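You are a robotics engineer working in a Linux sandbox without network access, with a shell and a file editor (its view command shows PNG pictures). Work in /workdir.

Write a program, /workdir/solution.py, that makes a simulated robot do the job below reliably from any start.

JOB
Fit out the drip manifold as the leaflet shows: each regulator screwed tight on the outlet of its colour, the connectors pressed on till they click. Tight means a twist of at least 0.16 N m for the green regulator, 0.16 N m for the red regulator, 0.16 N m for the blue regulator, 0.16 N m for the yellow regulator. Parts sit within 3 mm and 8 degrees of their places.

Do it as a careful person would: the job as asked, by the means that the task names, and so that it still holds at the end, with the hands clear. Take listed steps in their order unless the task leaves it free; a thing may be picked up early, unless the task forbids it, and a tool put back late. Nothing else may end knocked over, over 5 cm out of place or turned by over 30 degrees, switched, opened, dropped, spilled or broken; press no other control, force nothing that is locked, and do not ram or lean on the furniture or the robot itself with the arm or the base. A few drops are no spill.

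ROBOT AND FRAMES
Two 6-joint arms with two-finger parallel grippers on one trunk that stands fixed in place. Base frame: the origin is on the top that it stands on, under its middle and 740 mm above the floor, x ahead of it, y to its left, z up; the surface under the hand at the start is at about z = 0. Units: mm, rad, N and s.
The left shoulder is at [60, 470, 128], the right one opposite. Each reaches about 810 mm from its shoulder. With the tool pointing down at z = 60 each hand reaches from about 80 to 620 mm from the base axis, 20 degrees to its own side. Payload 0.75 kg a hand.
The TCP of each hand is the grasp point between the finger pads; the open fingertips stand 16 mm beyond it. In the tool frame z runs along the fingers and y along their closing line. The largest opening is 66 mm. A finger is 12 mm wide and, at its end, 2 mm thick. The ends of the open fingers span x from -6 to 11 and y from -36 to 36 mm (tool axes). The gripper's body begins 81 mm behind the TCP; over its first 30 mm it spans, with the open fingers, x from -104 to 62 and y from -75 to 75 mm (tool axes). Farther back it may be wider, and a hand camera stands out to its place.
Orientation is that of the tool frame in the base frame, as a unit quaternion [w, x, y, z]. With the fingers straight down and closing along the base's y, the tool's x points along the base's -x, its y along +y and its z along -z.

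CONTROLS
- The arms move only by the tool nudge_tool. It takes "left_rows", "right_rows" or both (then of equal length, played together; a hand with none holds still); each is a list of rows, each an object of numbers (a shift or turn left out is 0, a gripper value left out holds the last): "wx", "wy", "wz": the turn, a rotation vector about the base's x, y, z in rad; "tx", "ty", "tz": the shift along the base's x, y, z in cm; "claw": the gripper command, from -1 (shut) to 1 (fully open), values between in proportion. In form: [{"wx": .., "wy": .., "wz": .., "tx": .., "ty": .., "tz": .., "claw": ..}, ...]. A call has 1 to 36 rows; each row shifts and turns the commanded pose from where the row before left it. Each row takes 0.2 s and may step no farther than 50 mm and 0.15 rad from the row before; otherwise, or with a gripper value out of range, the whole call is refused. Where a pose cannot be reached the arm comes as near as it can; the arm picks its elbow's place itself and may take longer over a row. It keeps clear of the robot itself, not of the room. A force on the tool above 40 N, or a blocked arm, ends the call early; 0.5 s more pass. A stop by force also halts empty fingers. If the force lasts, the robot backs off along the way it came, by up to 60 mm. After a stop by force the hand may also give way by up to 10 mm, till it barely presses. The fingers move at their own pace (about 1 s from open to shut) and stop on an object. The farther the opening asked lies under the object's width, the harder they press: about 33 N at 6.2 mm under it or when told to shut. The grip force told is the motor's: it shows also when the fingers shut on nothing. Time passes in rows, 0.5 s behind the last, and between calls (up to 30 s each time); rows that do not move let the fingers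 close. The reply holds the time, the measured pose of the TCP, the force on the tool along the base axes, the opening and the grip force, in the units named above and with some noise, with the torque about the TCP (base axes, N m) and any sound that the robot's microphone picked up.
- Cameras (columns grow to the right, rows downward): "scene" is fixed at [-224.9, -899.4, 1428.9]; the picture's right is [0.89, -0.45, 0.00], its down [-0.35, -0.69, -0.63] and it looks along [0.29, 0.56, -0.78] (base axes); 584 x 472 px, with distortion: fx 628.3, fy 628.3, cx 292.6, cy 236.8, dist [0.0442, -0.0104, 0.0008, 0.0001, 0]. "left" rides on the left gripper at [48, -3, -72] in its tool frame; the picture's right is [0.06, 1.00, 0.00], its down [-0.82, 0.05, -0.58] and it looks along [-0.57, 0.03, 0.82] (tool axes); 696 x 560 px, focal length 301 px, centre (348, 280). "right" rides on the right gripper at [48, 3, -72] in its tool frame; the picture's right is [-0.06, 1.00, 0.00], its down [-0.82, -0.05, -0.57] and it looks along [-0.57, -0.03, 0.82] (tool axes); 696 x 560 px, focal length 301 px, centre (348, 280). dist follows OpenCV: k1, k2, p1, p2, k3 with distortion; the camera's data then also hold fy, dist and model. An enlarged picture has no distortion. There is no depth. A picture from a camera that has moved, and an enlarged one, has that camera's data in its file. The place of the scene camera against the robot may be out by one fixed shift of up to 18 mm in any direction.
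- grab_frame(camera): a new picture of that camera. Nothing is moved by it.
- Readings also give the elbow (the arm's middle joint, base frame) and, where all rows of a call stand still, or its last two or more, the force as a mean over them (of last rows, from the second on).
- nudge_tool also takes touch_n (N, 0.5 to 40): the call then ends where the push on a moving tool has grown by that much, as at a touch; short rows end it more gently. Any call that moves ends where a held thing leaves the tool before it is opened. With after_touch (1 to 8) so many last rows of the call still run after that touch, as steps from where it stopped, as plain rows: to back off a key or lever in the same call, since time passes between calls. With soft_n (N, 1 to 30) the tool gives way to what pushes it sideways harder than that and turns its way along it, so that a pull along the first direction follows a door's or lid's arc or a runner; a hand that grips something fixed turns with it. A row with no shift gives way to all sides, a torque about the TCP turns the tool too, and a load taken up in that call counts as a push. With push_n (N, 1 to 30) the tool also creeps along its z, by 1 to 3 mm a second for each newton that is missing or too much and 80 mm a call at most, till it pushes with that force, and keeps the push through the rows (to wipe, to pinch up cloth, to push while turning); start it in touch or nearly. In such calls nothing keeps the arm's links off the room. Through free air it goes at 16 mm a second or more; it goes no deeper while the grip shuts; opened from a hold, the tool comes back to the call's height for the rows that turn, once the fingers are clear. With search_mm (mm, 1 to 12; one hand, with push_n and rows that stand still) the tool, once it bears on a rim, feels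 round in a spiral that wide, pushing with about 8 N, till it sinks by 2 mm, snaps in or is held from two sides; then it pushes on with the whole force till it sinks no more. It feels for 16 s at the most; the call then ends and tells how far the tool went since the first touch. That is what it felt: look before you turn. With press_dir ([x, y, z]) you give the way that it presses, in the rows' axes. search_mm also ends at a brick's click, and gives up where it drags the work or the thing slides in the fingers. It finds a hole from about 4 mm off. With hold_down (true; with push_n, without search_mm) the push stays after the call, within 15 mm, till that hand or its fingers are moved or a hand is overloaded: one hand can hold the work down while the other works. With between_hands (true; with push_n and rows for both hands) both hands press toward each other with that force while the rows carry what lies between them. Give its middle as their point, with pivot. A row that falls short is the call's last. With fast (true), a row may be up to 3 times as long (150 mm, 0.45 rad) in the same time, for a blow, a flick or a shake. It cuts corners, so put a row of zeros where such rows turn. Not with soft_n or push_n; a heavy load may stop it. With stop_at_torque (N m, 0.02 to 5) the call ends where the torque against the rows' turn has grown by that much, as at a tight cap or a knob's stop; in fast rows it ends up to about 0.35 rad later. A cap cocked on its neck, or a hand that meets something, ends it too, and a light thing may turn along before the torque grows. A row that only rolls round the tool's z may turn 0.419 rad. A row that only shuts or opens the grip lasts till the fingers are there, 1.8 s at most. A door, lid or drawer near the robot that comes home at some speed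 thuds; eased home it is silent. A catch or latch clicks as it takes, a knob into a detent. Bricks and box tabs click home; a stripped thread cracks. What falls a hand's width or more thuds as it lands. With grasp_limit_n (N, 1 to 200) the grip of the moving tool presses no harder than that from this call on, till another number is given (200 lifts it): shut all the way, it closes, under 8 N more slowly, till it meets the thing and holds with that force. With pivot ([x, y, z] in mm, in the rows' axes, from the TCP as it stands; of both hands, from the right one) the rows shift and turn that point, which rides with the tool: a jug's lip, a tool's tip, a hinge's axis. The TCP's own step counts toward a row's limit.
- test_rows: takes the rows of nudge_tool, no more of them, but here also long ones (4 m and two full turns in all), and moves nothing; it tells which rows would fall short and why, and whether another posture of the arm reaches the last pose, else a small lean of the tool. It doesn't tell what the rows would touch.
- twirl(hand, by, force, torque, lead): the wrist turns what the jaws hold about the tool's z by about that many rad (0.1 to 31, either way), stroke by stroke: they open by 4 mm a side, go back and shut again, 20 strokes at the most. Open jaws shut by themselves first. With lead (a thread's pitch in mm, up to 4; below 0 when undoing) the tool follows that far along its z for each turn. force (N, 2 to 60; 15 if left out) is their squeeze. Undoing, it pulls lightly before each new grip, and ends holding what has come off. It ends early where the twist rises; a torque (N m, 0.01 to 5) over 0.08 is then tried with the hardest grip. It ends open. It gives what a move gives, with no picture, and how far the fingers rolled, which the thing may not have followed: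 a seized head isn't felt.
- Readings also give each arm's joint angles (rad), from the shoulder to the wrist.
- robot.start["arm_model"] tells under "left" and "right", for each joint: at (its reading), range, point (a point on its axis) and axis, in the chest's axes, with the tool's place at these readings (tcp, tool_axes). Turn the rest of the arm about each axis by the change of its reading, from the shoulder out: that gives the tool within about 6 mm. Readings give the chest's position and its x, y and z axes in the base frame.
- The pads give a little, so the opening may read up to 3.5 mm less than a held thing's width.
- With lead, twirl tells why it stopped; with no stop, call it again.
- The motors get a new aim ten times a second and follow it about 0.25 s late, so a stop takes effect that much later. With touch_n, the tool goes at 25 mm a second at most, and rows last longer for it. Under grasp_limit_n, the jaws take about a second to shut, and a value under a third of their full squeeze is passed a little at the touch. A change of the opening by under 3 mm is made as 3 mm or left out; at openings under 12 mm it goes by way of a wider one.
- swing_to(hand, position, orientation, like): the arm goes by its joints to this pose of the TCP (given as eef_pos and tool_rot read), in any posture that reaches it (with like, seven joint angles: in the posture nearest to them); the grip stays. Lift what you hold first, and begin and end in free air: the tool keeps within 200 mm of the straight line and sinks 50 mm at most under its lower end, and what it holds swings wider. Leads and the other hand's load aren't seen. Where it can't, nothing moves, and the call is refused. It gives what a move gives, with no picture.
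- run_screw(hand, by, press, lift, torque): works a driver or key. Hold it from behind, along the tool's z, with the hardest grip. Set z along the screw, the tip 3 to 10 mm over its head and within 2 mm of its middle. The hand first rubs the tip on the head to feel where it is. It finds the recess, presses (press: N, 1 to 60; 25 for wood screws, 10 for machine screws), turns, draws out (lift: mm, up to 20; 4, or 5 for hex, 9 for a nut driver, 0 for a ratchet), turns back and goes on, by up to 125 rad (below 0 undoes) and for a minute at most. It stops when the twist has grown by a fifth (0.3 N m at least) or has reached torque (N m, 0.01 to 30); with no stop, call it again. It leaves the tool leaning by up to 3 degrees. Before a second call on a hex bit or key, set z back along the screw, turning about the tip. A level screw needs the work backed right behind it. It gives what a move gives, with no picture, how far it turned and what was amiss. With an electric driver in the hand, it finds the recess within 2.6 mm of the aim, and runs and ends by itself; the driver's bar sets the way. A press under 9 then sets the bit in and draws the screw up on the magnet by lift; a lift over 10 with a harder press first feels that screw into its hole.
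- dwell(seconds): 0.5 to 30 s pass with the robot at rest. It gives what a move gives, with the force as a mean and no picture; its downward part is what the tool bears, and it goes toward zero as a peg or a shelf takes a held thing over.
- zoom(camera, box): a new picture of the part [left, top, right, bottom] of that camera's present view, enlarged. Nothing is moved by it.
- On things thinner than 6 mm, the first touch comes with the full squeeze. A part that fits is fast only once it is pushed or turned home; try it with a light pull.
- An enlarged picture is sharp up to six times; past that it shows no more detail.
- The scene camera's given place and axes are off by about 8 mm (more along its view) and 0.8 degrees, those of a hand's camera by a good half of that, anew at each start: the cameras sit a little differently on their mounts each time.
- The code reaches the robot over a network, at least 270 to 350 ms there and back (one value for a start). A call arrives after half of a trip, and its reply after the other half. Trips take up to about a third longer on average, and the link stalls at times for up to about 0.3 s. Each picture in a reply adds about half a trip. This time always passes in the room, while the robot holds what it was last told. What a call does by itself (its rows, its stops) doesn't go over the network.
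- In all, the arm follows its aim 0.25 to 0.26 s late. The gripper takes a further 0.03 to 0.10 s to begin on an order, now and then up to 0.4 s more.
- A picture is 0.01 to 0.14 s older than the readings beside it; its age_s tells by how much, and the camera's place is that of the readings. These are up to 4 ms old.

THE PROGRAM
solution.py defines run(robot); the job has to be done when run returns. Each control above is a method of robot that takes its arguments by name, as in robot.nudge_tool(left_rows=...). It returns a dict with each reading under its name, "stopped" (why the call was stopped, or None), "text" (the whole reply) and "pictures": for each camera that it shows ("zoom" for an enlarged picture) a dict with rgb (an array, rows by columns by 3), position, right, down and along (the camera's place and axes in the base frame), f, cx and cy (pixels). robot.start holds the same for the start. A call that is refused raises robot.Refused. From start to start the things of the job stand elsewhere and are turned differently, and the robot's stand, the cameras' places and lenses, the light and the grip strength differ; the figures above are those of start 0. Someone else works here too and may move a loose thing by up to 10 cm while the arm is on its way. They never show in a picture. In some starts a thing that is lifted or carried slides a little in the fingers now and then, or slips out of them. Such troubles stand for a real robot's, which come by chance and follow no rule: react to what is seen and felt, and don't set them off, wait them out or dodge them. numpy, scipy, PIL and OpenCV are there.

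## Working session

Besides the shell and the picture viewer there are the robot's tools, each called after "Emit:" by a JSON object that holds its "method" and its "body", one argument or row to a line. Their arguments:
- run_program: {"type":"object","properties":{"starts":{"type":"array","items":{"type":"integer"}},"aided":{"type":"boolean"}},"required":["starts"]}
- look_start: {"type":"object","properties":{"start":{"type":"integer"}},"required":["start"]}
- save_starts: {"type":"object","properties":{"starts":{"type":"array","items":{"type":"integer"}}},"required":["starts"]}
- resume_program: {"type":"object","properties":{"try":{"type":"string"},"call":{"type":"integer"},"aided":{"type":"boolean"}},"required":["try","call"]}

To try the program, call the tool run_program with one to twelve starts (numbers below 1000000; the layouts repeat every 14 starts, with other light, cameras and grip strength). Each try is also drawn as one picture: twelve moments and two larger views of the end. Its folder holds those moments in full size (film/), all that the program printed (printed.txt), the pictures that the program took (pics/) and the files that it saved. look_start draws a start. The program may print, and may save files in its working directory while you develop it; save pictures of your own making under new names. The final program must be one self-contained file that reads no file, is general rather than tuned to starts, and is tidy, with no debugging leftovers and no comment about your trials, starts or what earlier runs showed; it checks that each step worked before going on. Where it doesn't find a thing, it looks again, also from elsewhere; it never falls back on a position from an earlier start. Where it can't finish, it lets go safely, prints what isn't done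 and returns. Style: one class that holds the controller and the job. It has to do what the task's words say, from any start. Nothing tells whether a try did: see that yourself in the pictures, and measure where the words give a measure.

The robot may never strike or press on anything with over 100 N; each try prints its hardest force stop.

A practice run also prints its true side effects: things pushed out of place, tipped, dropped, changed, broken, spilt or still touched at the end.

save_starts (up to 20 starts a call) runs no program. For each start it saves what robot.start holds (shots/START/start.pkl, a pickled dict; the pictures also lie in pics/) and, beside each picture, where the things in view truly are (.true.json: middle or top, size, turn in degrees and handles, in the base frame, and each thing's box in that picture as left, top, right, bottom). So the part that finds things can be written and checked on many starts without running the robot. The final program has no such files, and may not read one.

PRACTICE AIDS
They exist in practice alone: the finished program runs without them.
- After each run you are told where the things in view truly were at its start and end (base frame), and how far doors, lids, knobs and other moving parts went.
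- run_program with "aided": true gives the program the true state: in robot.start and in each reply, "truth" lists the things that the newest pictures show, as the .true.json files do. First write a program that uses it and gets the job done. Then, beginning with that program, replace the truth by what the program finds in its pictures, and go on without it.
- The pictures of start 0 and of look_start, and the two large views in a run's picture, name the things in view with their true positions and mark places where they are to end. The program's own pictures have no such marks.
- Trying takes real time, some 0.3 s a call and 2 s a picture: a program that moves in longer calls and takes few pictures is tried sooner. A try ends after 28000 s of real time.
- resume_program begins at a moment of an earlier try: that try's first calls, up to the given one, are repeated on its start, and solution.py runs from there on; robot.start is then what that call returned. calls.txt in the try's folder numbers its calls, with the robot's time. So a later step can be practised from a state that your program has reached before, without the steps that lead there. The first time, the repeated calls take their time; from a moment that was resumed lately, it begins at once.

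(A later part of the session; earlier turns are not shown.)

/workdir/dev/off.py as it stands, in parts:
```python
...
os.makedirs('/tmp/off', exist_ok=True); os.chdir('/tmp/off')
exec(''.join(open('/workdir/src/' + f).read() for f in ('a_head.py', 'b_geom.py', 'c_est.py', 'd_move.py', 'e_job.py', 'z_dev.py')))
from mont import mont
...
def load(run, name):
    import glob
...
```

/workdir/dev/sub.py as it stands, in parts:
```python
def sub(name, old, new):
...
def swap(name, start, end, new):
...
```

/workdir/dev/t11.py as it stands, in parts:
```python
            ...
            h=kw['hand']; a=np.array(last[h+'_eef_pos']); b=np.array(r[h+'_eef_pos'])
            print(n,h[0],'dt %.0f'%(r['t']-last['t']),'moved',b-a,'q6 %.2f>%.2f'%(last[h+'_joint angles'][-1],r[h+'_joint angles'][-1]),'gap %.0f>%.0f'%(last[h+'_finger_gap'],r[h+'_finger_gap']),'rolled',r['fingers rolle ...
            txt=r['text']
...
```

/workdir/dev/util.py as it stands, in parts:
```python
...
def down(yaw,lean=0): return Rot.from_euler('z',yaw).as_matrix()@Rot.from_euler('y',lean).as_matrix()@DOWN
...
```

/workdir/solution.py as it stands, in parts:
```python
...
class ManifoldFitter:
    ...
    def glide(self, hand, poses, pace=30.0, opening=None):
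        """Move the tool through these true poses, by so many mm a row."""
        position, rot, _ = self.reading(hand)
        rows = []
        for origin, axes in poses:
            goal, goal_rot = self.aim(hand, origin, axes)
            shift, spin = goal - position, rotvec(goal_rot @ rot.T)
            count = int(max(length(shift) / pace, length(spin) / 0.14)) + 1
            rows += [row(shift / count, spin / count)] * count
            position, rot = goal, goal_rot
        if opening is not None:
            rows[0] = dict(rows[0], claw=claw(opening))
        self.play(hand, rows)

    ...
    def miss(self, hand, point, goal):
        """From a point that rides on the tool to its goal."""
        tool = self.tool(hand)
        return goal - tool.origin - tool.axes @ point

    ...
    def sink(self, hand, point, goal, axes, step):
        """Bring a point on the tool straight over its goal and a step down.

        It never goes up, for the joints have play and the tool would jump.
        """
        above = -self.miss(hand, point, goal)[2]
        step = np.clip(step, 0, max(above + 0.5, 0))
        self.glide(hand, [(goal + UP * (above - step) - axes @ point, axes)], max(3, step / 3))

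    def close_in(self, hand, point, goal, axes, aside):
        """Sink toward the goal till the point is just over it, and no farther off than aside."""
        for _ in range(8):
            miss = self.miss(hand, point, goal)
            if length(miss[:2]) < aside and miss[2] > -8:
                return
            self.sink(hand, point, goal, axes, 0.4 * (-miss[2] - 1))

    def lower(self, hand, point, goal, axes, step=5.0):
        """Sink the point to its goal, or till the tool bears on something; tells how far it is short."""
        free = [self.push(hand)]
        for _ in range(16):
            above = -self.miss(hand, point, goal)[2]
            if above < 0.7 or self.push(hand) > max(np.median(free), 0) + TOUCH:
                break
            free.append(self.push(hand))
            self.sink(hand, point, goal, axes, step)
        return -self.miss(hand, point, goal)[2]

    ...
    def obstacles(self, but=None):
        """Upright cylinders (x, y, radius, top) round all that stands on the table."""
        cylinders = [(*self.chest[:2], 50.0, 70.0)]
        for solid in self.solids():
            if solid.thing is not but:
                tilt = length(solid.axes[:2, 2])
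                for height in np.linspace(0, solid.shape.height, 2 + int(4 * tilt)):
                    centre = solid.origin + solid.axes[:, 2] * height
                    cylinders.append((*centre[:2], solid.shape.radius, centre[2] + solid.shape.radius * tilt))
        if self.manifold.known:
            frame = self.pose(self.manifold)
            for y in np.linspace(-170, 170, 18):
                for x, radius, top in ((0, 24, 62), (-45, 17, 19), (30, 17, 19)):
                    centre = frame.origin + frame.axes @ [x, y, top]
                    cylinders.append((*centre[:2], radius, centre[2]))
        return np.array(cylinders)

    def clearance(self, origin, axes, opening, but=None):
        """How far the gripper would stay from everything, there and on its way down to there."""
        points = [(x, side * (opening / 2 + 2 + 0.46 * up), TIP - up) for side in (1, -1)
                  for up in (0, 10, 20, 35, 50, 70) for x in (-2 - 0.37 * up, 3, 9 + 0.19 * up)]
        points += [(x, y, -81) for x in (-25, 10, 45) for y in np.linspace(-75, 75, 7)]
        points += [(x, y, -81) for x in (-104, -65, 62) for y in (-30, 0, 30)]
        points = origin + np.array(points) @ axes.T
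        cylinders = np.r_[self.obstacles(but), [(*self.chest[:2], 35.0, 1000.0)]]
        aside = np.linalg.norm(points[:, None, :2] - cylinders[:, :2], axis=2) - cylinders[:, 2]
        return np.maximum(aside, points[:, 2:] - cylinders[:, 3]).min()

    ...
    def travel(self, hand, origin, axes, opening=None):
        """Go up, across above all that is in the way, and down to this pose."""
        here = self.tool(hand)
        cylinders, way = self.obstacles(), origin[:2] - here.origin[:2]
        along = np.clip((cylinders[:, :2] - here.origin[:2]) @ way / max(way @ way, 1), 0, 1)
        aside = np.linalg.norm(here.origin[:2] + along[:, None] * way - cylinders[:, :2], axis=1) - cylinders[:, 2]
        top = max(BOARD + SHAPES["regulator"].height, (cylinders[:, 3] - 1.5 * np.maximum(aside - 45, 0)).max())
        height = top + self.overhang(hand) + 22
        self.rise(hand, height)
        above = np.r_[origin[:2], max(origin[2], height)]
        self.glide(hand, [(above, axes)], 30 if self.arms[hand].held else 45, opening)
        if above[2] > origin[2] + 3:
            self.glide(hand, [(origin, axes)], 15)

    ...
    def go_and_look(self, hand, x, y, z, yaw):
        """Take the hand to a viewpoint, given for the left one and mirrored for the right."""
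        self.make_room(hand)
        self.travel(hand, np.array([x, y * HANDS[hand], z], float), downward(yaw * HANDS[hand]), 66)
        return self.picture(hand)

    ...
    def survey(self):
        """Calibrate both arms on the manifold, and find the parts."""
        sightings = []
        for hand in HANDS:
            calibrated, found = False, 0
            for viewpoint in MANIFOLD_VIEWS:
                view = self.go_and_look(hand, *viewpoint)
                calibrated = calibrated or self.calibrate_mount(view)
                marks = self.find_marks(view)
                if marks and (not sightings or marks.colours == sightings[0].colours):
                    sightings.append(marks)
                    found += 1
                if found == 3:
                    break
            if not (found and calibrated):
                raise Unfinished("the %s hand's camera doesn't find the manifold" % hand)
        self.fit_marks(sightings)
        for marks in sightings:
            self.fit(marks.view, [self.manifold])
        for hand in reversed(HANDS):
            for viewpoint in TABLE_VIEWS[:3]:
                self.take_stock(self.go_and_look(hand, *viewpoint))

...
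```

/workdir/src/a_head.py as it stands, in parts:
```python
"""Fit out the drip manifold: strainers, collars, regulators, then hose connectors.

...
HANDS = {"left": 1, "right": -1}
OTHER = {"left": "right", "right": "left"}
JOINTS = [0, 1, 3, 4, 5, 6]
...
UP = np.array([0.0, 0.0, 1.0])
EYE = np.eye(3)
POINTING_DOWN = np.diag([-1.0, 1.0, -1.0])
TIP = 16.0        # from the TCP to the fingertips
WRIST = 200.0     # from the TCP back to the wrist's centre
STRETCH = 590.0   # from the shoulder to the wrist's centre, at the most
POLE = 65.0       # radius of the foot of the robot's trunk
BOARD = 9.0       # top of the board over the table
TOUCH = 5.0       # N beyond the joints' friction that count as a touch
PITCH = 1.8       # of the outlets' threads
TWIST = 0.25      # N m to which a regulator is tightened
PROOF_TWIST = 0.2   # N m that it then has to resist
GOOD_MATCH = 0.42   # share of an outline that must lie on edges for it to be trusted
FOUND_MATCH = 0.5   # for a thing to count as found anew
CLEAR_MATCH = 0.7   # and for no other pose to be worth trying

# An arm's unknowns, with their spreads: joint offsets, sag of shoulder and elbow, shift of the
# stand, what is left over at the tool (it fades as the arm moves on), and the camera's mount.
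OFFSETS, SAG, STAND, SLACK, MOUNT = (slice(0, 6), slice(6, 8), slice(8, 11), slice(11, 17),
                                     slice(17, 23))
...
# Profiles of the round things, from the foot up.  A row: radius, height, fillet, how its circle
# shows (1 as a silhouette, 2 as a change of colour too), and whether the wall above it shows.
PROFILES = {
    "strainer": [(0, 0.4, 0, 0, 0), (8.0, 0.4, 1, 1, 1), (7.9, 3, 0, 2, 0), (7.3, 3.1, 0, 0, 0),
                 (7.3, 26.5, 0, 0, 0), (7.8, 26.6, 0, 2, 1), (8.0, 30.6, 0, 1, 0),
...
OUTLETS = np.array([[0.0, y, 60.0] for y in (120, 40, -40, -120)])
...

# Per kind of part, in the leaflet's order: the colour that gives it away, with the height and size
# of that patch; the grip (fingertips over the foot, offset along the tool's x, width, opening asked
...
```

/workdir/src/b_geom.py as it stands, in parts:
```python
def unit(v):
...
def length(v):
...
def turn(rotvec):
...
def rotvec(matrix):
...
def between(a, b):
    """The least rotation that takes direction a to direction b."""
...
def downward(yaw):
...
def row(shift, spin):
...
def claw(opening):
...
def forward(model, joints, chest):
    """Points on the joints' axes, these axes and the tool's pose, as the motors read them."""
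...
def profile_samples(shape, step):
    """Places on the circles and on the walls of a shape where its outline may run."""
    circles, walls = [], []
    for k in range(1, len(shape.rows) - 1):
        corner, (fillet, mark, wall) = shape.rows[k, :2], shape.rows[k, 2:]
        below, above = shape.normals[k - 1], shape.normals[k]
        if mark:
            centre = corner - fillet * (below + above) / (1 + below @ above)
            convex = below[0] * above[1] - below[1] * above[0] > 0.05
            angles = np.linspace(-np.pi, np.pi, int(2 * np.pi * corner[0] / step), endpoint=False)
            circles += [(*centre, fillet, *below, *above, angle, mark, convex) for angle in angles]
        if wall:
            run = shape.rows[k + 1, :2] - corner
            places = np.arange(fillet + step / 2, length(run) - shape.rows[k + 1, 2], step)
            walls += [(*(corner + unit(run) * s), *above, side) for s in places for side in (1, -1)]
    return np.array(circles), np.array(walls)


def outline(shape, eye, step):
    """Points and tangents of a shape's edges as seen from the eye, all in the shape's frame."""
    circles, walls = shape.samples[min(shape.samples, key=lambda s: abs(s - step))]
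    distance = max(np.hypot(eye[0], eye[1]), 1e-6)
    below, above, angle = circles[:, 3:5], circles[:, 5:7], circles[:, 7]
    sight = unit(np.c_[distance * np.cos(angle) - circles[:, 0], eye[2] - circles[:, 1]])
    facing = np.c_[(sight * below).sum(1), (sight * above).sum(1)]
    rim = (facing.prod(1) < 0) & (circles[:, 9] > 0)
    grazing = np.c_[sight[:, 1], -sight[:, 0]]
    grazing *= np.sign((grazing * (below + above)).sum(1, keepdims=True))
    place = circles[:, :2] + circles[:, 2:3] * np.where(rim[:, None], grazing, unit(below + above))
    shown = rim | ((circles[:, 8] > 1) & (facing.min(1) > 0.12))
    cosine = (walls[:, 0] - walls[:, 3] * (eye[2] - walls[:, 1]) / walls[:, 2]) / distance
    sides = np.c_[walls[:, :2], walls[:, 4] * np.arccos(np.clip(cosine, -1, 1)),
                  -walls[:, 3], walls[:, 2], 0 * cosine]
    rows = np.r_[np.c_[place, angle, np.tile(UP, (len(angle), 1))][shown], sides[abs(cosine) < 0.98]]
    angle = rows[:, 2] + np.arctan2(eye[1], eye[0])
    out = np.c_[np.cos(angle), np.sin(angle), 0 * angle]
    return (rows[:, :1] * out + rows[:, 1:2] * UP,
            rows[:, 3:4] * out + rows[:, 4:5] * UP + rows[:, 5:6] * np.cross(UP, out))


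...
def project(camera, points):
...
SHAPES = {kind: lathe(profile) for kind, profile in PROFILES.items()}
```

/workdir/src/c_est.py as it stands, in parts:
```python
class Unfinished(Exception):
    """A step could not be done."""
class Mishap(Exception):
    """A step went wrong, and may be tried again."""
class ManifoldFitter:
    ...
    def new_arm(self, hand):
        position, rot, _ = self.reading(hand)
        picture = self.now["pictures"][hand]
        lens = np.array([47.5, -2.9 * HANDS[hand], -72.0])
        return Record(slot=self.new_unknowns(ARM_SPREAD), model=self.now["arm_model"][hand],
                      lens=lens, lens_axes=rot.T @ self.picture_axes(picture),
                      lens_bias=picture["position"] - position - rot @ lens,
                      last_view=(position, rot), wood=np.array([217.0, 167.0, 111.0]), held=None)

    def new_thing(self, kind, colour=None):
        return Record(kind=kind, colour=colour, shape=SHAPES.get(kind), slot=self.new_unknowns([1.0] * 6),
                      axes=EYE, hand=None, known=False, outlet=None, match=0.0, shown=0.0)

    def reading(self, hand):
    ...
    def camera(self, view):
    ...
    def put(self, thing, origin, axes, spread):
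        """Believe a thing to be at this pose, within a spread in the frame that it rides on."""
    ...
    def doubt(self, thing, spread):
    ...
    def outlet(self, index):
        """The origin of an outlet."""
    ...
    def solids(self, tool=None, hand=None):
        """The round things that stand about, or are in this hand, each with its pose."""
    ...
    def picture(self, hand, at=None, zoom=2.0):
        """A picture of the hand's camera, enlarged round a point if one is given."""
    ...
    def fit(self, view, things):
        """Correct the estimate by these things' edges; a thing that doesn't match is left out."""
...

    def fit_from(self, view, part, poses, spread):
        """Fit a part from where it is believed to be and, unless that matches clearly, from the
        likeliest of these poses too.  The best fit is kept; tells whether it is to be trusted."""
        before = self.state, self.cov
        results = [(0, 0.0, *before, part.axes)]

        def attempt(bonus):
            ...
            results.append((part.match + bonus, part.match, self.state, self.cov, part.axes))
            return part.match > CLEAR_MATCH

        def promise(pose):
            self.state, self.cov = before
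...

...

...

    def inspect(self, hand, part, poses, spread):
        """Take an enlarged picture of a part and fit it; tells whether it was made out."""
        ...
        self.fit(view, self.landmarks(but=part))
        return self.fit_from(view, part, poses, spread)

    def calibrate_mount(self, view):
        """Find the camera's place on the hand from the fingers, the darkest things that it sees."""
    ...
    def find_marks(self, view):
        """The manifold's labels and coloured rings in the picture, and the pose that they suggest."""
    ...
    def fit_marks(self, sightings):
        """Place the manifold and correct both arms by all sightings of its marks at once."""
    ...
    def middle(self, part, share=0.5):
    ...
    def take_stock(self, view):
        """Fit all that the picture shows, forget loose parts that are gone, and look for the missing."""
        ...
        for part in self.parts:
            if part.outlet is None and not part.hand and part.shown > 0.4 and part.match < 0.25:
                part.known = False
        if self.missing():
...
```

View /workdir/pics/a.png

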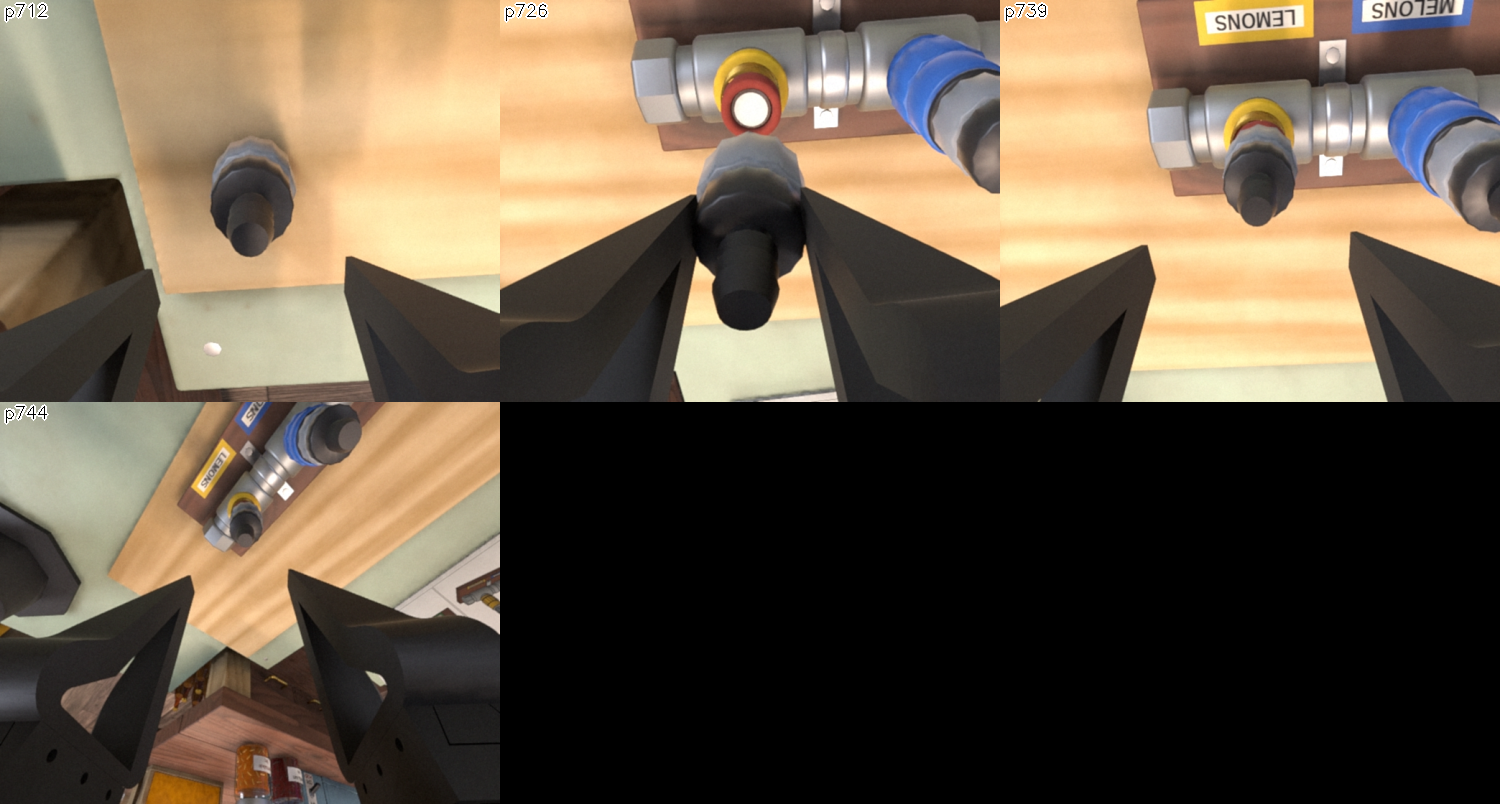

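```bash
cd /workdir; cat > /tmp/e1.py <<'EOF'
from sub import *
swap('a_head.py','TIP = 16.0 ','# An arm\'s unknowns','''TIP = 16.0          # from the TCP to the fingertips
WRIST = 200.0       # from the TCP back to the wrist's centre
STRETCH = 590.0     # from the shoulder to the wrist's centre, at the most
POLE = 58.0         # radius of the foot of the robot's trunk
BOARD = 9.0         # top of the board over the table
BEYOND = 270.0      # how far past the manifold the gripper may go: the leaflet stands there
TOUCH = 10.0        # N beyond the joints' friction that count as a touch
PITCH = 1.8         # of the outlets' threads
STROKE = 2.2        # the wrist's roll to either side while it screws
SNUG = 0.1          # N m at which a light grip stops turning a regulator
TIGHT = 0.22        # N m that the regulator then has to resist
GOOD_MATCH = 0.42   # share of an outline that must lie on edges for it to be trusted
FOUND_MATCH = 0.5   # for a thing to count as found anew
CLEAR_MATCH = 0.7   # and for no other pose to be worth trying

''')
sub('a_head.py','''# shows (1 as a silhouette, 2 as a change of colour too), and whether the wall above it shows.''',
'''# shows (1 as a silhouette, 2 as a change of colour too), and how the wall above it shows (1 always,
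# 2 from the side only).''')
sub('a_head.py','(7.3, 3.1, 0, 0, 0),','(7.3, 3.1, 0, 0, 2),')
swap('a_head.py','# Per kind of part',None,'''# Per kind of part, in the leaflet's order: the colour that gives it away; the grip (fingertips over
# the foot, offset along the tool's x, width, squeeze); and over the outlet's origin, the top of what
# it goes onto, its foot when it has been put on, its foot when it is home, and the leeway there.
KINDS = {
    "strainer": Record(colour="white", tips=24.0, offset=3.0, width=16, squeeze=10,
                       mouth=22.5, rest=2.5, seat=1.3, leeway=10.0),
    "collar": Record(colour="red", tips=4.0, offset=3.0, width=25, squeeze=3,
                     mouth=33.5, rest=22.7, seat=22.4, leeway=4.5),
    "regulator": Record(colour=None, tips=31.0, offset=0.0, width=34, squeeze=25,
                        mouth=35.0, rest=15.0, seat=9.5, leeway=3.0),
    "connector": Record(colour="dark", tips=26.0, offset=2.0, width=26, squeeze=200,
                        mouth=78.0, rest=62.0, seat=59.5, leeway=5.0),
}

# Viewpoints of the left hand (x, y, z, yaw), for a look at the manifold and at the hand's own side.
MANIFOLD_VIEWS = [(235, 130, 280, 0), (215, 190, 230, -0.45), (215, 50, 210, 0.25),
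                  (170, 150, 300, 0), (330, 130, 280, 0), (300, 200, 280, -1.2), (420, 170, 240, 0)]
TABLE_VIEWS = [(250, 250, 230, 0), (350, 290, 220, 0.3)]
SEARCH_SPOTS = [(x, y) for x in (140, 260, 330, 410) for y in (110, -110, 330, -330)]
''')
sub('b_geom.py','''            walls += [(*(corner + unit(run) * s), *above, side) for s in places for side in (1, -1)]''',
'''            walls += [(*(corner + unit(run) * s), *above, side, wall) for s in places for side in (1, -1)]''')
sub('b_geom.py','''    rows = np.r_[np.c_[place, angle, np.tile(UP, (len(angle), 1))][shown], sides[abs(cosine) < 0.98]]''',
'''    sides = sides[(abs(cosine) < 0.98) & ((walls[:, 5] < 2) | (abs(eye[2]) < 1.2 * distance))]
    rows = np.r_[np.c_[place, angle, np.tile(UP, (len(angle), 1))][shown], sides]''')
sub('c_est.py','''last_view=(position, rot), wood=np.array([217.0, 167.0, 111.0]), held=None)''',
'''last_view=(position, rot), wood=np.array([217.0, 167.0, 111.0]), told=rot,
                      held=None, tries=0)''')
sub('c_est.py','''axes=EYE, hand=None, known=False, outlet=None, match=0.0, shown=0.0)''',
'''axes=EYE, hand=None, known=False, outlet=None, match=0.0, shown=0.0, searches=0,
                      clicked=False)''')
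sub('c_est.py','''    def fit_from(self, view, part, poses, spread):
        """Fit a part from where it is believed to be and, unless that matches clearly, from the
        likeliest of these poses too.  The best fit is kept; tells whether it is to be trusted."""''',
'''    def fit_from(self, view, part, poses, spread, enough=CLEAR_MATCH):
        """Fit a part from where it is believed to be and, unless that matches well enough, from the
        likeliest of these poses too.  The best fit is kept; tells whether it is to be trusted."""''')
sub('c_est.py','return part.match > CLEAR_MATCH\n\n        def promise','return part.match > enough\n\n        def promise')
sub('c_est.py','''    def inspect(self, hand, part, poses, spread):''','''    def inspect(self, hand, part, poses=(), spread=None, enough=CLEAR_MATCH):''')
sub('c_est.py','return self.fit_from(view, part, poses, spread)\n','return self.fit_from(view, part, poses, spread, enough)\n')
sub('c_est.py','''            if part.outlet is None and not part.hand and part.shown > 0.4 and part.match < 0.25:
                part.known = False''','''            if part.outlet is None and not part.hand and part.shown > 0.4 and part.match < 0.25:
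                part.known &= project(self.camera(view), self.middle(part))[0][1] > 0.62 * view.size[1]''')
EOF
PYTHONPATH=dev python3 /tmp/e1.py
cat > src/d_move.py <<'EOF'


    # ---- moving ----

    def nudge(self, hand, rows, **options):
        """Play rows, keeping track of the orientation told; tells why they stopped short, if so."""
        arm = self.arms[hand]
        self.now = self.robot.nudge_tool(**{hand + "_rows": rows}, **options)
        for step in rows:
            arm.told = turn([step.get(key, 0.0) for key in ("wx", "wy", "wz")]) @ arm.told
        if self.now["stopped"] or length(rotvec(arm.told @ self.reading(hand)[1].T)) > 0.2:
            arm.told = self.reading(hand)[1]
        if arm.held and "snap" in (self.now.get("heard") or ""):
            arm.held.clicked = True
        return self.now["stopped"]

    def play(self, hand, rows):
        for first in range(0, len(rows), 36):
            if self.nudge(hand, rows[first:first + 36]):
                raise Mishap(self.now["stopped"].split(";")[0])

    def posture(self, hand, origin, axes):
        """What the arm has to read for the tool truly to be at this pose, and how much that strains it."""
        model = self.arms[hand].model
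        joints = np.array(model["at"])[JOINTS]
        for _ in range(40):
            chain = forward(model, joints, self.chest)
            bend, shift, _ = self.bend(hand, chain)
            position, rot = (origin - shift) @ bend, bend.T @ axes
            error = np.r_[(position - chain.tcp) / 200, rotvec(rot @ chain.rot.T)]
            if length(error) < 2e-3:
                break
            rates = np.r_[np.cross(chain.axes, chain.tcp - chain.points).T / 200, chain.axes.T]
            step = np.linalg.solve(rates.T @ rates + 0.002 * np.eye(6), rates.T @ error)
            joints = joints + step * min(1, 0.5 / abs(step).max())
        joints[-1] = (joints[-1] + np.pi) % (2 * np.pi) - np.pi
        low, high = np.array(model["range"])[JOINTS].T
        overturned = np.maximum(np.maximum(low - joints, joints - high) + 0.2, 0).sum()
        stretch = length(position - WRIST * rot[:, 2] - self.chest - model["point"][1])
        return Record(position=position, rot=rot, joints=joints, stretch=stretch,
                      strain=max(stretch - STRETCH, 0) + 100 * (overturned + length(error)))

    def glide(self, hand, poses, pace=30.0, opening=None):
        """Move the tool through these true poses, by so many mm a row."""
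        position, rot, _ = self.reading(hand)
        rows = []
        for pose in poses:
            goal = self.posture(hand, *pose)
            shift, spin = goal.position - position, rotvec(goal.rot @ rot.T)
            count = int(max(length(shift) / pace, length(spin) / 0.14)) + 1
            rows += [row(shift / count, spin / count)] * count
            position, rot = goal.position, goal.rot
        if opening is not None:
            rows[0] = dict(rows[0], claw=claw(opening))
        self.play(hand, rows)

    def rolled(self, hand):
        """The reading of the wrist's last joint, counted about the tool's z."""
        _, rot, joints = self.reading(hand)
        return joints[-1] * np.sign(forward(self.arms[hand].model, joints, self.chest).axes[-1] @ rot[:, 2])

    def roll_rows(self, hand, angle, step=0.145, lead=0.0):
        """Rows that turn the wrist's last joint alone, and follow a thread of this pitch."""
        count, axis = int(abs(angle) / step) + 1, self.arms[hand].told[:, 2]
        return [row(axis * angle / count * lead / (2 * np.pi), axis * angle / count)] * count

    def set_opening(self, hand, opening, **options):
        self.nudge(hand, [{"claw": claw(opening)}], **options)

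    def miss(self, hand, point, goal):
        """From a point that rides on the tool to its goal."""
        tool = self.tool(hand)
        return goal - tool.origin - tool.axes @ point

    def push(self, hand):
        return self.now[hand + "_contact_force"][2]

    def sink(self, hand, point, goal, axes, step):
        """Bring a point on the tool straight over its goal and a step down.

        It never goes up, for the joints have play and the tool would jump.
        """
        above = -self.miss(hand, point, goal)[2]
        step = np.clip(step, 0, max(above + 0.5, 0))
        self.glide(hand, [(goal + UP * (above - step) - axes @ point, axes)], max(3, step / 3))

    def approach(self, hand, point, goal, axes, share):
        self.sink(hand, point, goal, axes, share * (-self.miss(hand, point, goal)[2] - 1))

    def close_in(self, hand, point, goal, axes, aside):
        """Sink toward the goal till the point is just over it, and no farther off than aside."""
        for _ in range(8):
            miss = self.miss(hand, point, goal)
            if length(miss[:2]) < aside and miss[2] > -8:
                return
            self.approach(hand, point, goal, axes, 0.4)

    def lower(self, hand, point, goal, axes, step=5.0):
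        """Sink the point to its goal, or till the tool bears on something; tells how far it is short."""
        free = [self.push(hand)]
        for _ in range(16):
            above = -self.miss(hand, point, goal)[2]
            if above < 0.7 or self.push(hand) > max(np.median(free), 0) + TOUCH:
                break
            free.append(self.push(hand))
            self.sink(hand, point, goal, axes, step)
        return -self.miss(hand, point, goal)[2]

    def rise(self, hand, height):
        """Go straight up till the TCP is at about this height, drawing in where the arm is too short."""
        tool = self.tool(hand)
        for extra in (10, 3):
            if self.tool(hand).origin[2] < height - 6:
                goal = np.r_[tool.origin[:2], height + extra]
                midway = (self.tool(hand).origin + goal) / 2
                self.glide(hand, [(self.within_reach(hand, place, tool.axes), tool.axes)
                                  for place in (midway, goal)], 15)

    def within_reach(self, hand, place, axes):
        """The place, or else the nearest one at its height that the arm reaches."""
        inward = self.chest + self.arms[hand].model["point"][1] - place
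        excess = self.posture(hand, place, axes).stretch - STRETCH - 10
        return place + unit(inward * [1, 1, 0]) * 1.1 * max(excess, 0)

    def obstacles(self, but=None):
        """Upright cylinders (x, y, radius, top) round all that stands on the table."""
        cylinders = [(*self.chest[:2], POLE, 70.0)]
        for solid in self.solids():
            if solid.thing is not but:
                tilt = length(solid.axes[:2, 2])
                for height in np.linspace(0, solid.shape.height, 2 + int(4 * tilt)):
                    centre = solid.origin + solid.axes[:, 2] * height
                    cylinders.append((*centre[:2], solid.shape.radius, centre[2] + solid.shape.radius * tilt))
        if self.manifold.known:
            frame = self.pose(self.manifold)
            for y in np.linspace(-170, 170, 18):
                for x, radius, top in ((0, 24, 62), (-45, 17, 19), (30, 17, 19)):
                    centre = frame.origin + frame.axes @ [x, y, top]
                    cylinders.append((*centre[:2], radius, centre[2]))
        return np.array(cylinders)

    def clearance(self, origin, axes, opening, but=None):
        """How far the gripper would stay from everything, there and on its way down to there."""
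        fingers = [(x, side * (opening / 2 + 2 + 0.46 * up), TIP - up) for side in (1, -1)
                   for up in (0, 10, 20, 35, 50, 70) for x in (-2 - 0.37 * up, 3, 9 + 0.19 * up)]
        body = origin + GRIPPER_BODY @ axes.T
        points = np.r_[origin + np.array(fingers) @ axes.T, body]
        cylinders = np.r_[self.obstacles(but), [(*self.chest[:2], 35.0, 1000.0)]]
        aside = np.linalg.norm(points[:, None, :2] - cylinders[:, :2], axis=2) - cylinders[:, 2]
        return min(np.maximum(aside, points[:, 2:] - cylinders[:, 3]).min(), body[:, 2].min() - BOARD + 4,
                   self.pose(self.manifold).origin[0] + BEYOND + 12 - body[:, 0].max())

    def easiest(self, options, opening, but=None):
        """Of these ways to bring a point on the tool to a goal, the one with most room and least strain."""
        best = None
        for option in sorted(options, key=lambda option: option.cost):
            origin = option.goal - option.axes @ option.point
            option.room = min(self.clearance(origin, option.axes, opening, but), 20)
            option.merit = option.room - option.cost
            if best is None or option.merit > best.merit:
                strain = max(self.posture(option.hand, origin + up * UP, option.axes).strain for up in (0, 40))
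                option.room, option.merit = option.room - strain, option.merit - strain
                best = option if best is None or option.merit > best.merit else best
        return best

    def overhang(self, hand):
        """How far the fingers, or what they hold, reach from the TCP."""
        held = self.arms[hand].held
        return max(TIP, length(self.tool(hand).origin - self.pose(held).origin) if held else 0)

    def travel(self, hand, origin, axes, opening=None):
        """Go up, across above all that is in the way, and down to this pose."""
        here, arm = self.tool(hand), self.arms[hand]
        cylinders, way = self.obstacles(), origin[:2] - here.origin[:2]
        along = np.clip((cylinders[:, :2] - here.origin[:2]) @ way / max(way @ way, 1), 0, 1)
        aside = np.linalg.norm(here.origin[:2] + along[:, None] * way - cylinders[:, :2], axis=1) - cylinders[:, 2]
        breadth = 45 if max(here.axes[2, 2], axes[2, 2]) < -0.95 else 140
        top = max(BOARD + SHAPES["regulator"].height, (cylinders[:, 3] - 1.5 * np.maximum(aside - breadth, 0)).max())
        height = top + self.overhang(hand) + 22
        self.rise(hand, height)
        poses = [(self.within_reach(hand, np.r_[origin[:2], max(origin[2], height)], axes), axes)]
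        joints = np.array([self.reading(hand)[2], self.posture(hand, *poses[0]).joints])
        if abs(joints[1] - joints[0]).max() > 1.8:
            midway = (self.tool(hand).origin + poses[0][0]) / 2
            poses.insert(0, (midway, forward(arm.model, joints.mean(0), self.chest).rot))
        self.glide(hand, poses, 30 if arm.held else 45, opening)
        if length(poses[-1][0] - origin) > 3:
            self.glide(hand, [(origin, axes)], 15)

    def park(self, hand):
        place = np.array([230.0, 380.0 * HANDS[hand], 220.0])
        if length(self.tool(hand).origin - place) > 60:
            self.travel(hand, place, downward(0))

    def go_and_look(self, hand, x, y, z, yaw):
        """Take the hand to a viewpoint, given for the left one and mirrored for the right."""
        self.park(OTHER[hand])
        self.travel(hand, np.array([x, y * HANDS[hand], z], float), downward(yaw * HANDS[hand]), 66)
        return self.picture(hand)

    def survey(self):
        """Calibrate both arms on the manifold, and find the parts."""
        sightings = []
        for hand in HANDS:
            calibrated, found = False, 0
            for viewpoint in MANIFOLD_VIEWS:
                view = self.go_and_look(hand, *viewpoint)
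                calibrated = calibrated or self.calibrate_mount(view)
                marks = self.find_marks(view)
                if marks and (not sightings or marks.colours == sightings[0].colours):
                    sightings.append(marks)
                    found += 1
                if found >= 3 and calibrated:
                    break
            if not (found and calibrated):
                raise Unfinished("the %s hand's camera doesn't find the manifold" % hand)
        self.fit_marks(sightings)
        for marks in sightings:
            self.fit(marks.view, [self.manifold])
        for hand in reversed(HANDS):
            for viewpoint in TABLE_VIEWS:
                self.take_stock(self.go_and_look(hand, *viewpoint))

    def inspect_outlet(self, hand, part, index):
        """Look for a part on an outlet, at any height from home to barely on."""
        kind = KINDS[part.kind]
        heights = np.linspace(kind.seat, kind.mouth, 5)
        poses = [(self.outlet(index) + height * UP, EYE) for height in heights]
        return self.inspect(hand, part, poses, [1, 1, 2, 0.03, 0.03, 0.001])

    def search(self, part):
        """Look for a missing part where it was last, and then farther and farther from there."""
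        part.searches += 1
        last = self.pose(part).origin
        index = min(range(len(OUTLETS)), key=lambda index: length(self.outlet(index) - last))
        spots = [last[:2] - [30, 0]] + sorted(SEARCH_SPOTS, key=lambda spot: length(spot - last[:2]))
        for number, (x, y) in enumerate(spots):
            hand = "left" if y > 0 else "right"
            self.take_stock(self.go_and_look(hand, np.clip(x, 140, 410), np.clip(abs(y), 110, 400), 230, 0))
            if not part.known and number < 3 and length((self.outlet(index) - last)[:2]) < 50:
                self.put(part, self.outlet(index) + KINDS[part.kind].rest * UP, EYE, [1, 1, 2, 0.03, 0.03, 0.001])
                part.known = self.is_next(part, index) and self.inspect_outlet(hand, part, index)
            if part.known:
                return
EOF
cat > src/e_job.py <<'EOF'

    # ---- handling ----

    def grips(self, hand, part):
        """The ways to grip a part: from above, or, where it lies, leaning toward its top too."""
        kind, pose = KINDS[part.kind], self.pose(part)
        axis = pose.axes[:, 2]
        if axis[2] > UPRIGHT:
            point = np.array([kind.offset, 0, TIP + kind.tips])
            return [Record(hand=hand, point=point, goal=pose.origin, cost=3 * abs(yaw),
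                           axes=between(UP, axis) @ downward(yaw)) for yaw in YAWS]
        point = np.array([3.0, 0, TIP - part.shape.radius / 2])
        goal, heading = pose.origin + max(kind.tips, 7) * axis, np.arctan2(axis[1], axis[0])
        return [Record(hand=hand, point=point, goal=goal, cost=cost,
                       axes=turn(lean * unit(np.cross(UP, axis))) @ downward(heading + yaw))
                for lean, yaw, cost in ((0.63, 0, 0), (0.7, np.pi, 2), (0, 0, 14), (0, np.pi, 14))]

    def best_grip(self, hands, part, index):
        """The easiest grip on a part, by a hand that also reaches its outlet if there is one."""
        options = []
        for hand in hands:
            for option in self.grips(hand, part):
                option.cost += 6 * (self.overreach(hand, part, index) > 0) + self.stretch(hand, part, index) / 200
                options.append(option)
        return self.easiest(options, KINDS[part.kind].width + 22, part)

    def stretch(self, hand, part, index):
        """The arm's stretch with the part held a little above an outlet."""
        kind = KINDS[part.kind]
        place = self.outlet(index) + (kind.mouth + kind.tips + TIP + 25) * UP
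        return length(place + WRIST * UP - self.chest - self.arms[hand].model["point"][1])

    def overreach(self, hand, part, index):
        """Above 0 where an outlet is too far for this hand, and nearer to the other."""
        return self.stretch(hand, part, index) - max(STRETCH, self.stretch(OTHER[hand], part, index))

    def top(self, part):
        pose = self.pose(part)
        ends = pose.origin[2] + np.array([0, part.shape.height]) * pose.axes[2, 2]
        return ends.max() + part.shape.radius * length(pose.axes[:2, 2])

    def tips_over(self, part, grip):
        """How far above its goal a grip has the fingertips level with the top of the part."""
        return UP * (self.top(part) - (grip.goal + grip.axes @ (TIP * UP - grip.point))[2])

    def pick(self, part, index):
        """Go over a part, look, come down round it and grip it; gives the hand that has it."""
        kind, grip = KINDS[part.kind], self.best_grip(HANDS, part, index)
        hand, opening = grip.hand, kind.width + 22
        self.park(OTHER[hand])
        for _ in range(3):
            if grip.room < -8:
                raise Unfinished("the hands can't get at the %s" % part.kind)
            place = self.middle(part)
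            self.travel(hand, grip.goal + self.tips_over(part, grip) + 32 * UP - grip.axes @ grip.point, grip.axes, opening)
            self.doubt(part, [2, 2, 0, 0, 0, 0])
            self.take_stock(self.picture(hand))
            self.require(part, part.match > GOOD_MATCH or self.inspect(hand, part))
            if length(self.middle(part) - place) > 15:
                raise Mishap("the %s has been moved" % part.kind)
            if self.clearance(grip.goal - grip.axes @ grip.point, grip.axes, opening, part) > min(8, grip.room - 2):
                break
            grip = self.best_grip([hand], part, index)
        grip = self.regrip(grip, part)
        self.approach(hand, grip.point, grip.goal + self.tips_over(part, grip), grip.axes, 0.55)
        self.doubt(part, [0.5, 0.5, 0, 0, 0, 0])
        self.require(part, self.look_closely(hand, part))
        if self.pose(part).axes[:, 2] @ grip.part_axis < 0:
            raise Mishap("the %s lies the other way round" % part.kind)
        grip = self.regrip(grip, part)
        over = self.tips_over(part, grip)
        self.close_in(hand, grip.point, grip.goal + over, grip.axes, 3)
        if over[2] > 15:
            self.lower(hand, grip.point, grip.goal + 10 * UP, grip.axes, 12)
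        self.close_in(hand, grip.point, grip.goal, grip.axes, 1.0)
        if self.lower(hand, grip.point, grip.goal, grip.axes) > 3:
            raise Mishap("the fingers don't get down to the %s" % part.kind)
        self.grasp(hand, part)

    def regrip(self, grip, part):
        """The same grip, on the part as it is now believed to be."""
        return min(self.grips(grip.hand, part), key=lambda option: length(option.axes - grip.axes))
EOF
grep -n "range" start0/pics/*.json | head -2; python3 - <<'EOF'
import pickle
s=pickle.load(open('/workdir/runs/011_start1/start.pk','rb')); print(s['arm_model'])
EOF
```

```text
{'left': {'at': [0.87633, 0.11432, 0.0, 1.38963, 0.00087, 1.65422, 0.87144], 'range': [[-3.05433, 3.05433], [-1.81514, 1.22173], [0.0, 0.0], [0.03491, 3.10669], [-3.05433, 3.05433], [-1.8326, 2.19911], [-3.05433, 3.05433]], 'point': [[60.0, 470.0, -48.0], [60.0, 470.0, 0.0], [60.0, 470.0, 0.0], [119.8, 398.2, 291.3], [247.5, 244.9, 304.7], [311.3, 168.2, 311.3], [310.1, 169.5, 206.6]], 'axis': [[0.0, 0.0, -1.0], [0.7684, 0.6399, 0.0], [0.0, 0.0, 0.0], [0.7684, 0.6399, 0.0], [-0.6385, 0.7667, -0.0668], [0.7685, 0.6399, -0.0008], [0.0112, -0.0122, 0.9999]], 'slides': [False, False, False, False, False, False, False], 'tcp': [309.1, 170.7, 111.6], 'tool_axes': [[-0.9999, 0.0041, 0.0104], [0.0042, 0.9999, 0.0121], [-0.0104, 0.0122, -0.9999]]}, 'right': {'at': [0.91752, 0.38659, 0.0, 0.89797, 0.00419, 1.87099, 0.90949], 'range': [[-3.05433, 3.05433], [-1.81514, 1.22173], [0.0, 0.0], [0.03491, 3.10669], [-3.05433, 3.05433], [-1.8326, 2.19911], [-3.05433, 3.05433]], 'point': [[60.0, -470.0, -48.0], [60.0, -470.0, 0.0], [60.0, -470.0, 0.0], [162.3, -336.4, 255.5], [278.9, -184.0, 311.9], [337.2, -107.8, 340.2], [335.9, -108.7, 235.4]], 'axis': [[0.0, 0.0, 1.0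], [-0.7941, 0.6077, 0.0], [0.0, 0.0, 0.0], [-0.7941, 0.6077, 0.0], [0.583, 0.7618, 0.2824], [-0.7948, 0.6068, 0.004], [-0.0117, -0.0086, -0.9999]], 'slides': [False, False, False, False, False, False, False], 'tcp': [334.9, -109.6, 140.4], 'tool_axes': [[-0.9999, -0.0084, 0.011], [-0.0085, 0.9999, -0.0085], [-0.0109, -0.0086, -0.9999]]}}
```

```bash
cd /workdir; grep -h -E "grip . 22 " runs/011*/log.txt | awk '{print $7,$8}' | tr '\n' ';'; echo; grep -h -E "grip . (0|22) " runs/00[5-9]*/log.txt runs/010*/log.txt | head -30; grep -h "RESULT strainer" runs/011*/log.txt | cut -d' ' -f4- | tr '\n' ';'; echo; grep -h "RESULT collar" runs/011*/log.txt | cut -d' ' -f4- | tr '\n' ';'
```

```text
15.5 9.2;22.0 1.4;22.0 1.6;21.5 2.2;21.5 2.3;17.8 4.0;22.2 0.6;22.0 1.0;21.8 3.0;22.2 0.9;20.7 2.3;21.5 2.5;20.7 2.5;15.4 10.4;22.4 1.6;20.5 1.9;21.4 2.0;20.8 2.0;15.6 10.5;22.1 2.0;22.0 2.3;20.3 2.7;22.1 1.0;21.7 2.0;22.0 0.4;24.1 0.1;20.5 2.7;21.3 2.5;21.1 2.5;21.4 1.8;22.0 1.3;16.2 10.9;21.8 4.2;22.1 1.5;22.1 1.3;23.8 4.4;22.0 1.7;
[184 364]     grip l 0 -> 35.3 32.8
[203 394]     grip r 0 -> 25.6 33.0
[231 434]     grip l 0 -> 28.8 33.4
[262 483]     grip l 0 -> 15.1 8.8
[296 534]     grip r 22 -> 21.6 2.0
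strainer 2 aside 1.1 above 0.2 tilt 1.8 match 0.89;strainer 1 aside 2.6 above 0.4 tilt 4.4 match 0.82;strainer 3 aside 0.6 above 0.1 tilt 1.0 match 0.84;strainer 0 aside 1.9 above 0.0 tilt 2.0 match 0.83;strainer 1 aside 1.1 above 0.1 tilt 0.1 match 0.87;strainer 2 aside 0.5 above 0.8 tilt 1.5 match 0.86;strainer 0 aside 1.1 above -0.2 tilt 0.6 match 0.83;strainer 3 aside 1.0 above 0.8 tilt 1.5 match 0.91;strainer 2 aside 1.3 above 13.3 tilt 3.3 match 0.55;strainer 2 aside 1.8 above 12.1 tilt 0.7 match 0.29;strainer 2 aside 1.1 above 13.9 tilt 0.6 match 0.32;strainer 1 aside 2.4 above 9.6 tilt 2.8 match 0.48;strainer 2 aside 2.1 above 0.9 tilt 2.1 match 0.47;strainer 1 aside 1.3 above 0.6 tilt 2.4 match 0.83;strainer 3 aside 1.1 above 0.1 tilt 2.6 match 0.85;strainer 0 aside 1.0 above 0.8 tilt 2.6 match 0.88;strainer 2 aside 1.1 above 0.4 tilt 0.3 match 0.85;strainer 1 aside 1.2 above 0.0 tilt 3.1 match 0.85;strainer 3 aside 2.4 above 0.3 tilt 3.6 match 0.81;strainer 0 aside 1.1 above 0.2 tilt 1.6 match 0.86;strainer 1 aside 1.0 above 2.0 tilt 2.0 match 0.52;strainer 2 aside 0.9 above 3.8 tilt 0.2 match 0.38;
collar 2 aside 0.2 above 1.1 tilt 2.1 match 0.68;collar 1 aside 1.7 above 0.2 tilt 0.6 match 0.90;collar 3 aside 0.4 above -0.1 tilt 0.2 match 0.89;collar 0 aside 0.4 above 0.1 tilt 0.4 match 0.93;collar 1 aside 0.9 above 0.5 tilt 1.1 match 0.90;collar 2 aside 0.6 above -0.2 tilt 0.4 match 0.87;collar 0 aside 0.7 above 0.1 tilt 0.8 match 0.87;collar 3 aside 0.6 above -0.1 tilt 0.2 match 0.91;collar 2 aside 0.3 above 0.1 tilt 0.3 match 0.82;collar 3 aside 0.3 above -0.0 tilt 0.3 match 0.94;collar 2 aside 1.2 above 0.2 tilt 0.3 match 0.84;collar 2 aside 0.8 above 0.0 tilt 0.5 match 0.91;collar 1 aside 0.4 above 0.3 tilt 0.3 match 0.90;collar 3 aside 0.3 above -0.2 tilt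 0.3 match 0.89;collar 1 aside 1.2 above 0.1 tilt 0.7 match 0.87;collar 2 aside 0.3 above -0.1 tilt 0.4 match 0.77;collar 0 aside 0.9 above 0.0 tilt 0.5 match 0.91;collar 3 aside 0.4 above -0.1 tilt 0.4 match 0.90;grep: runs/00[5-9]*/log.txt: No such file or directory
```

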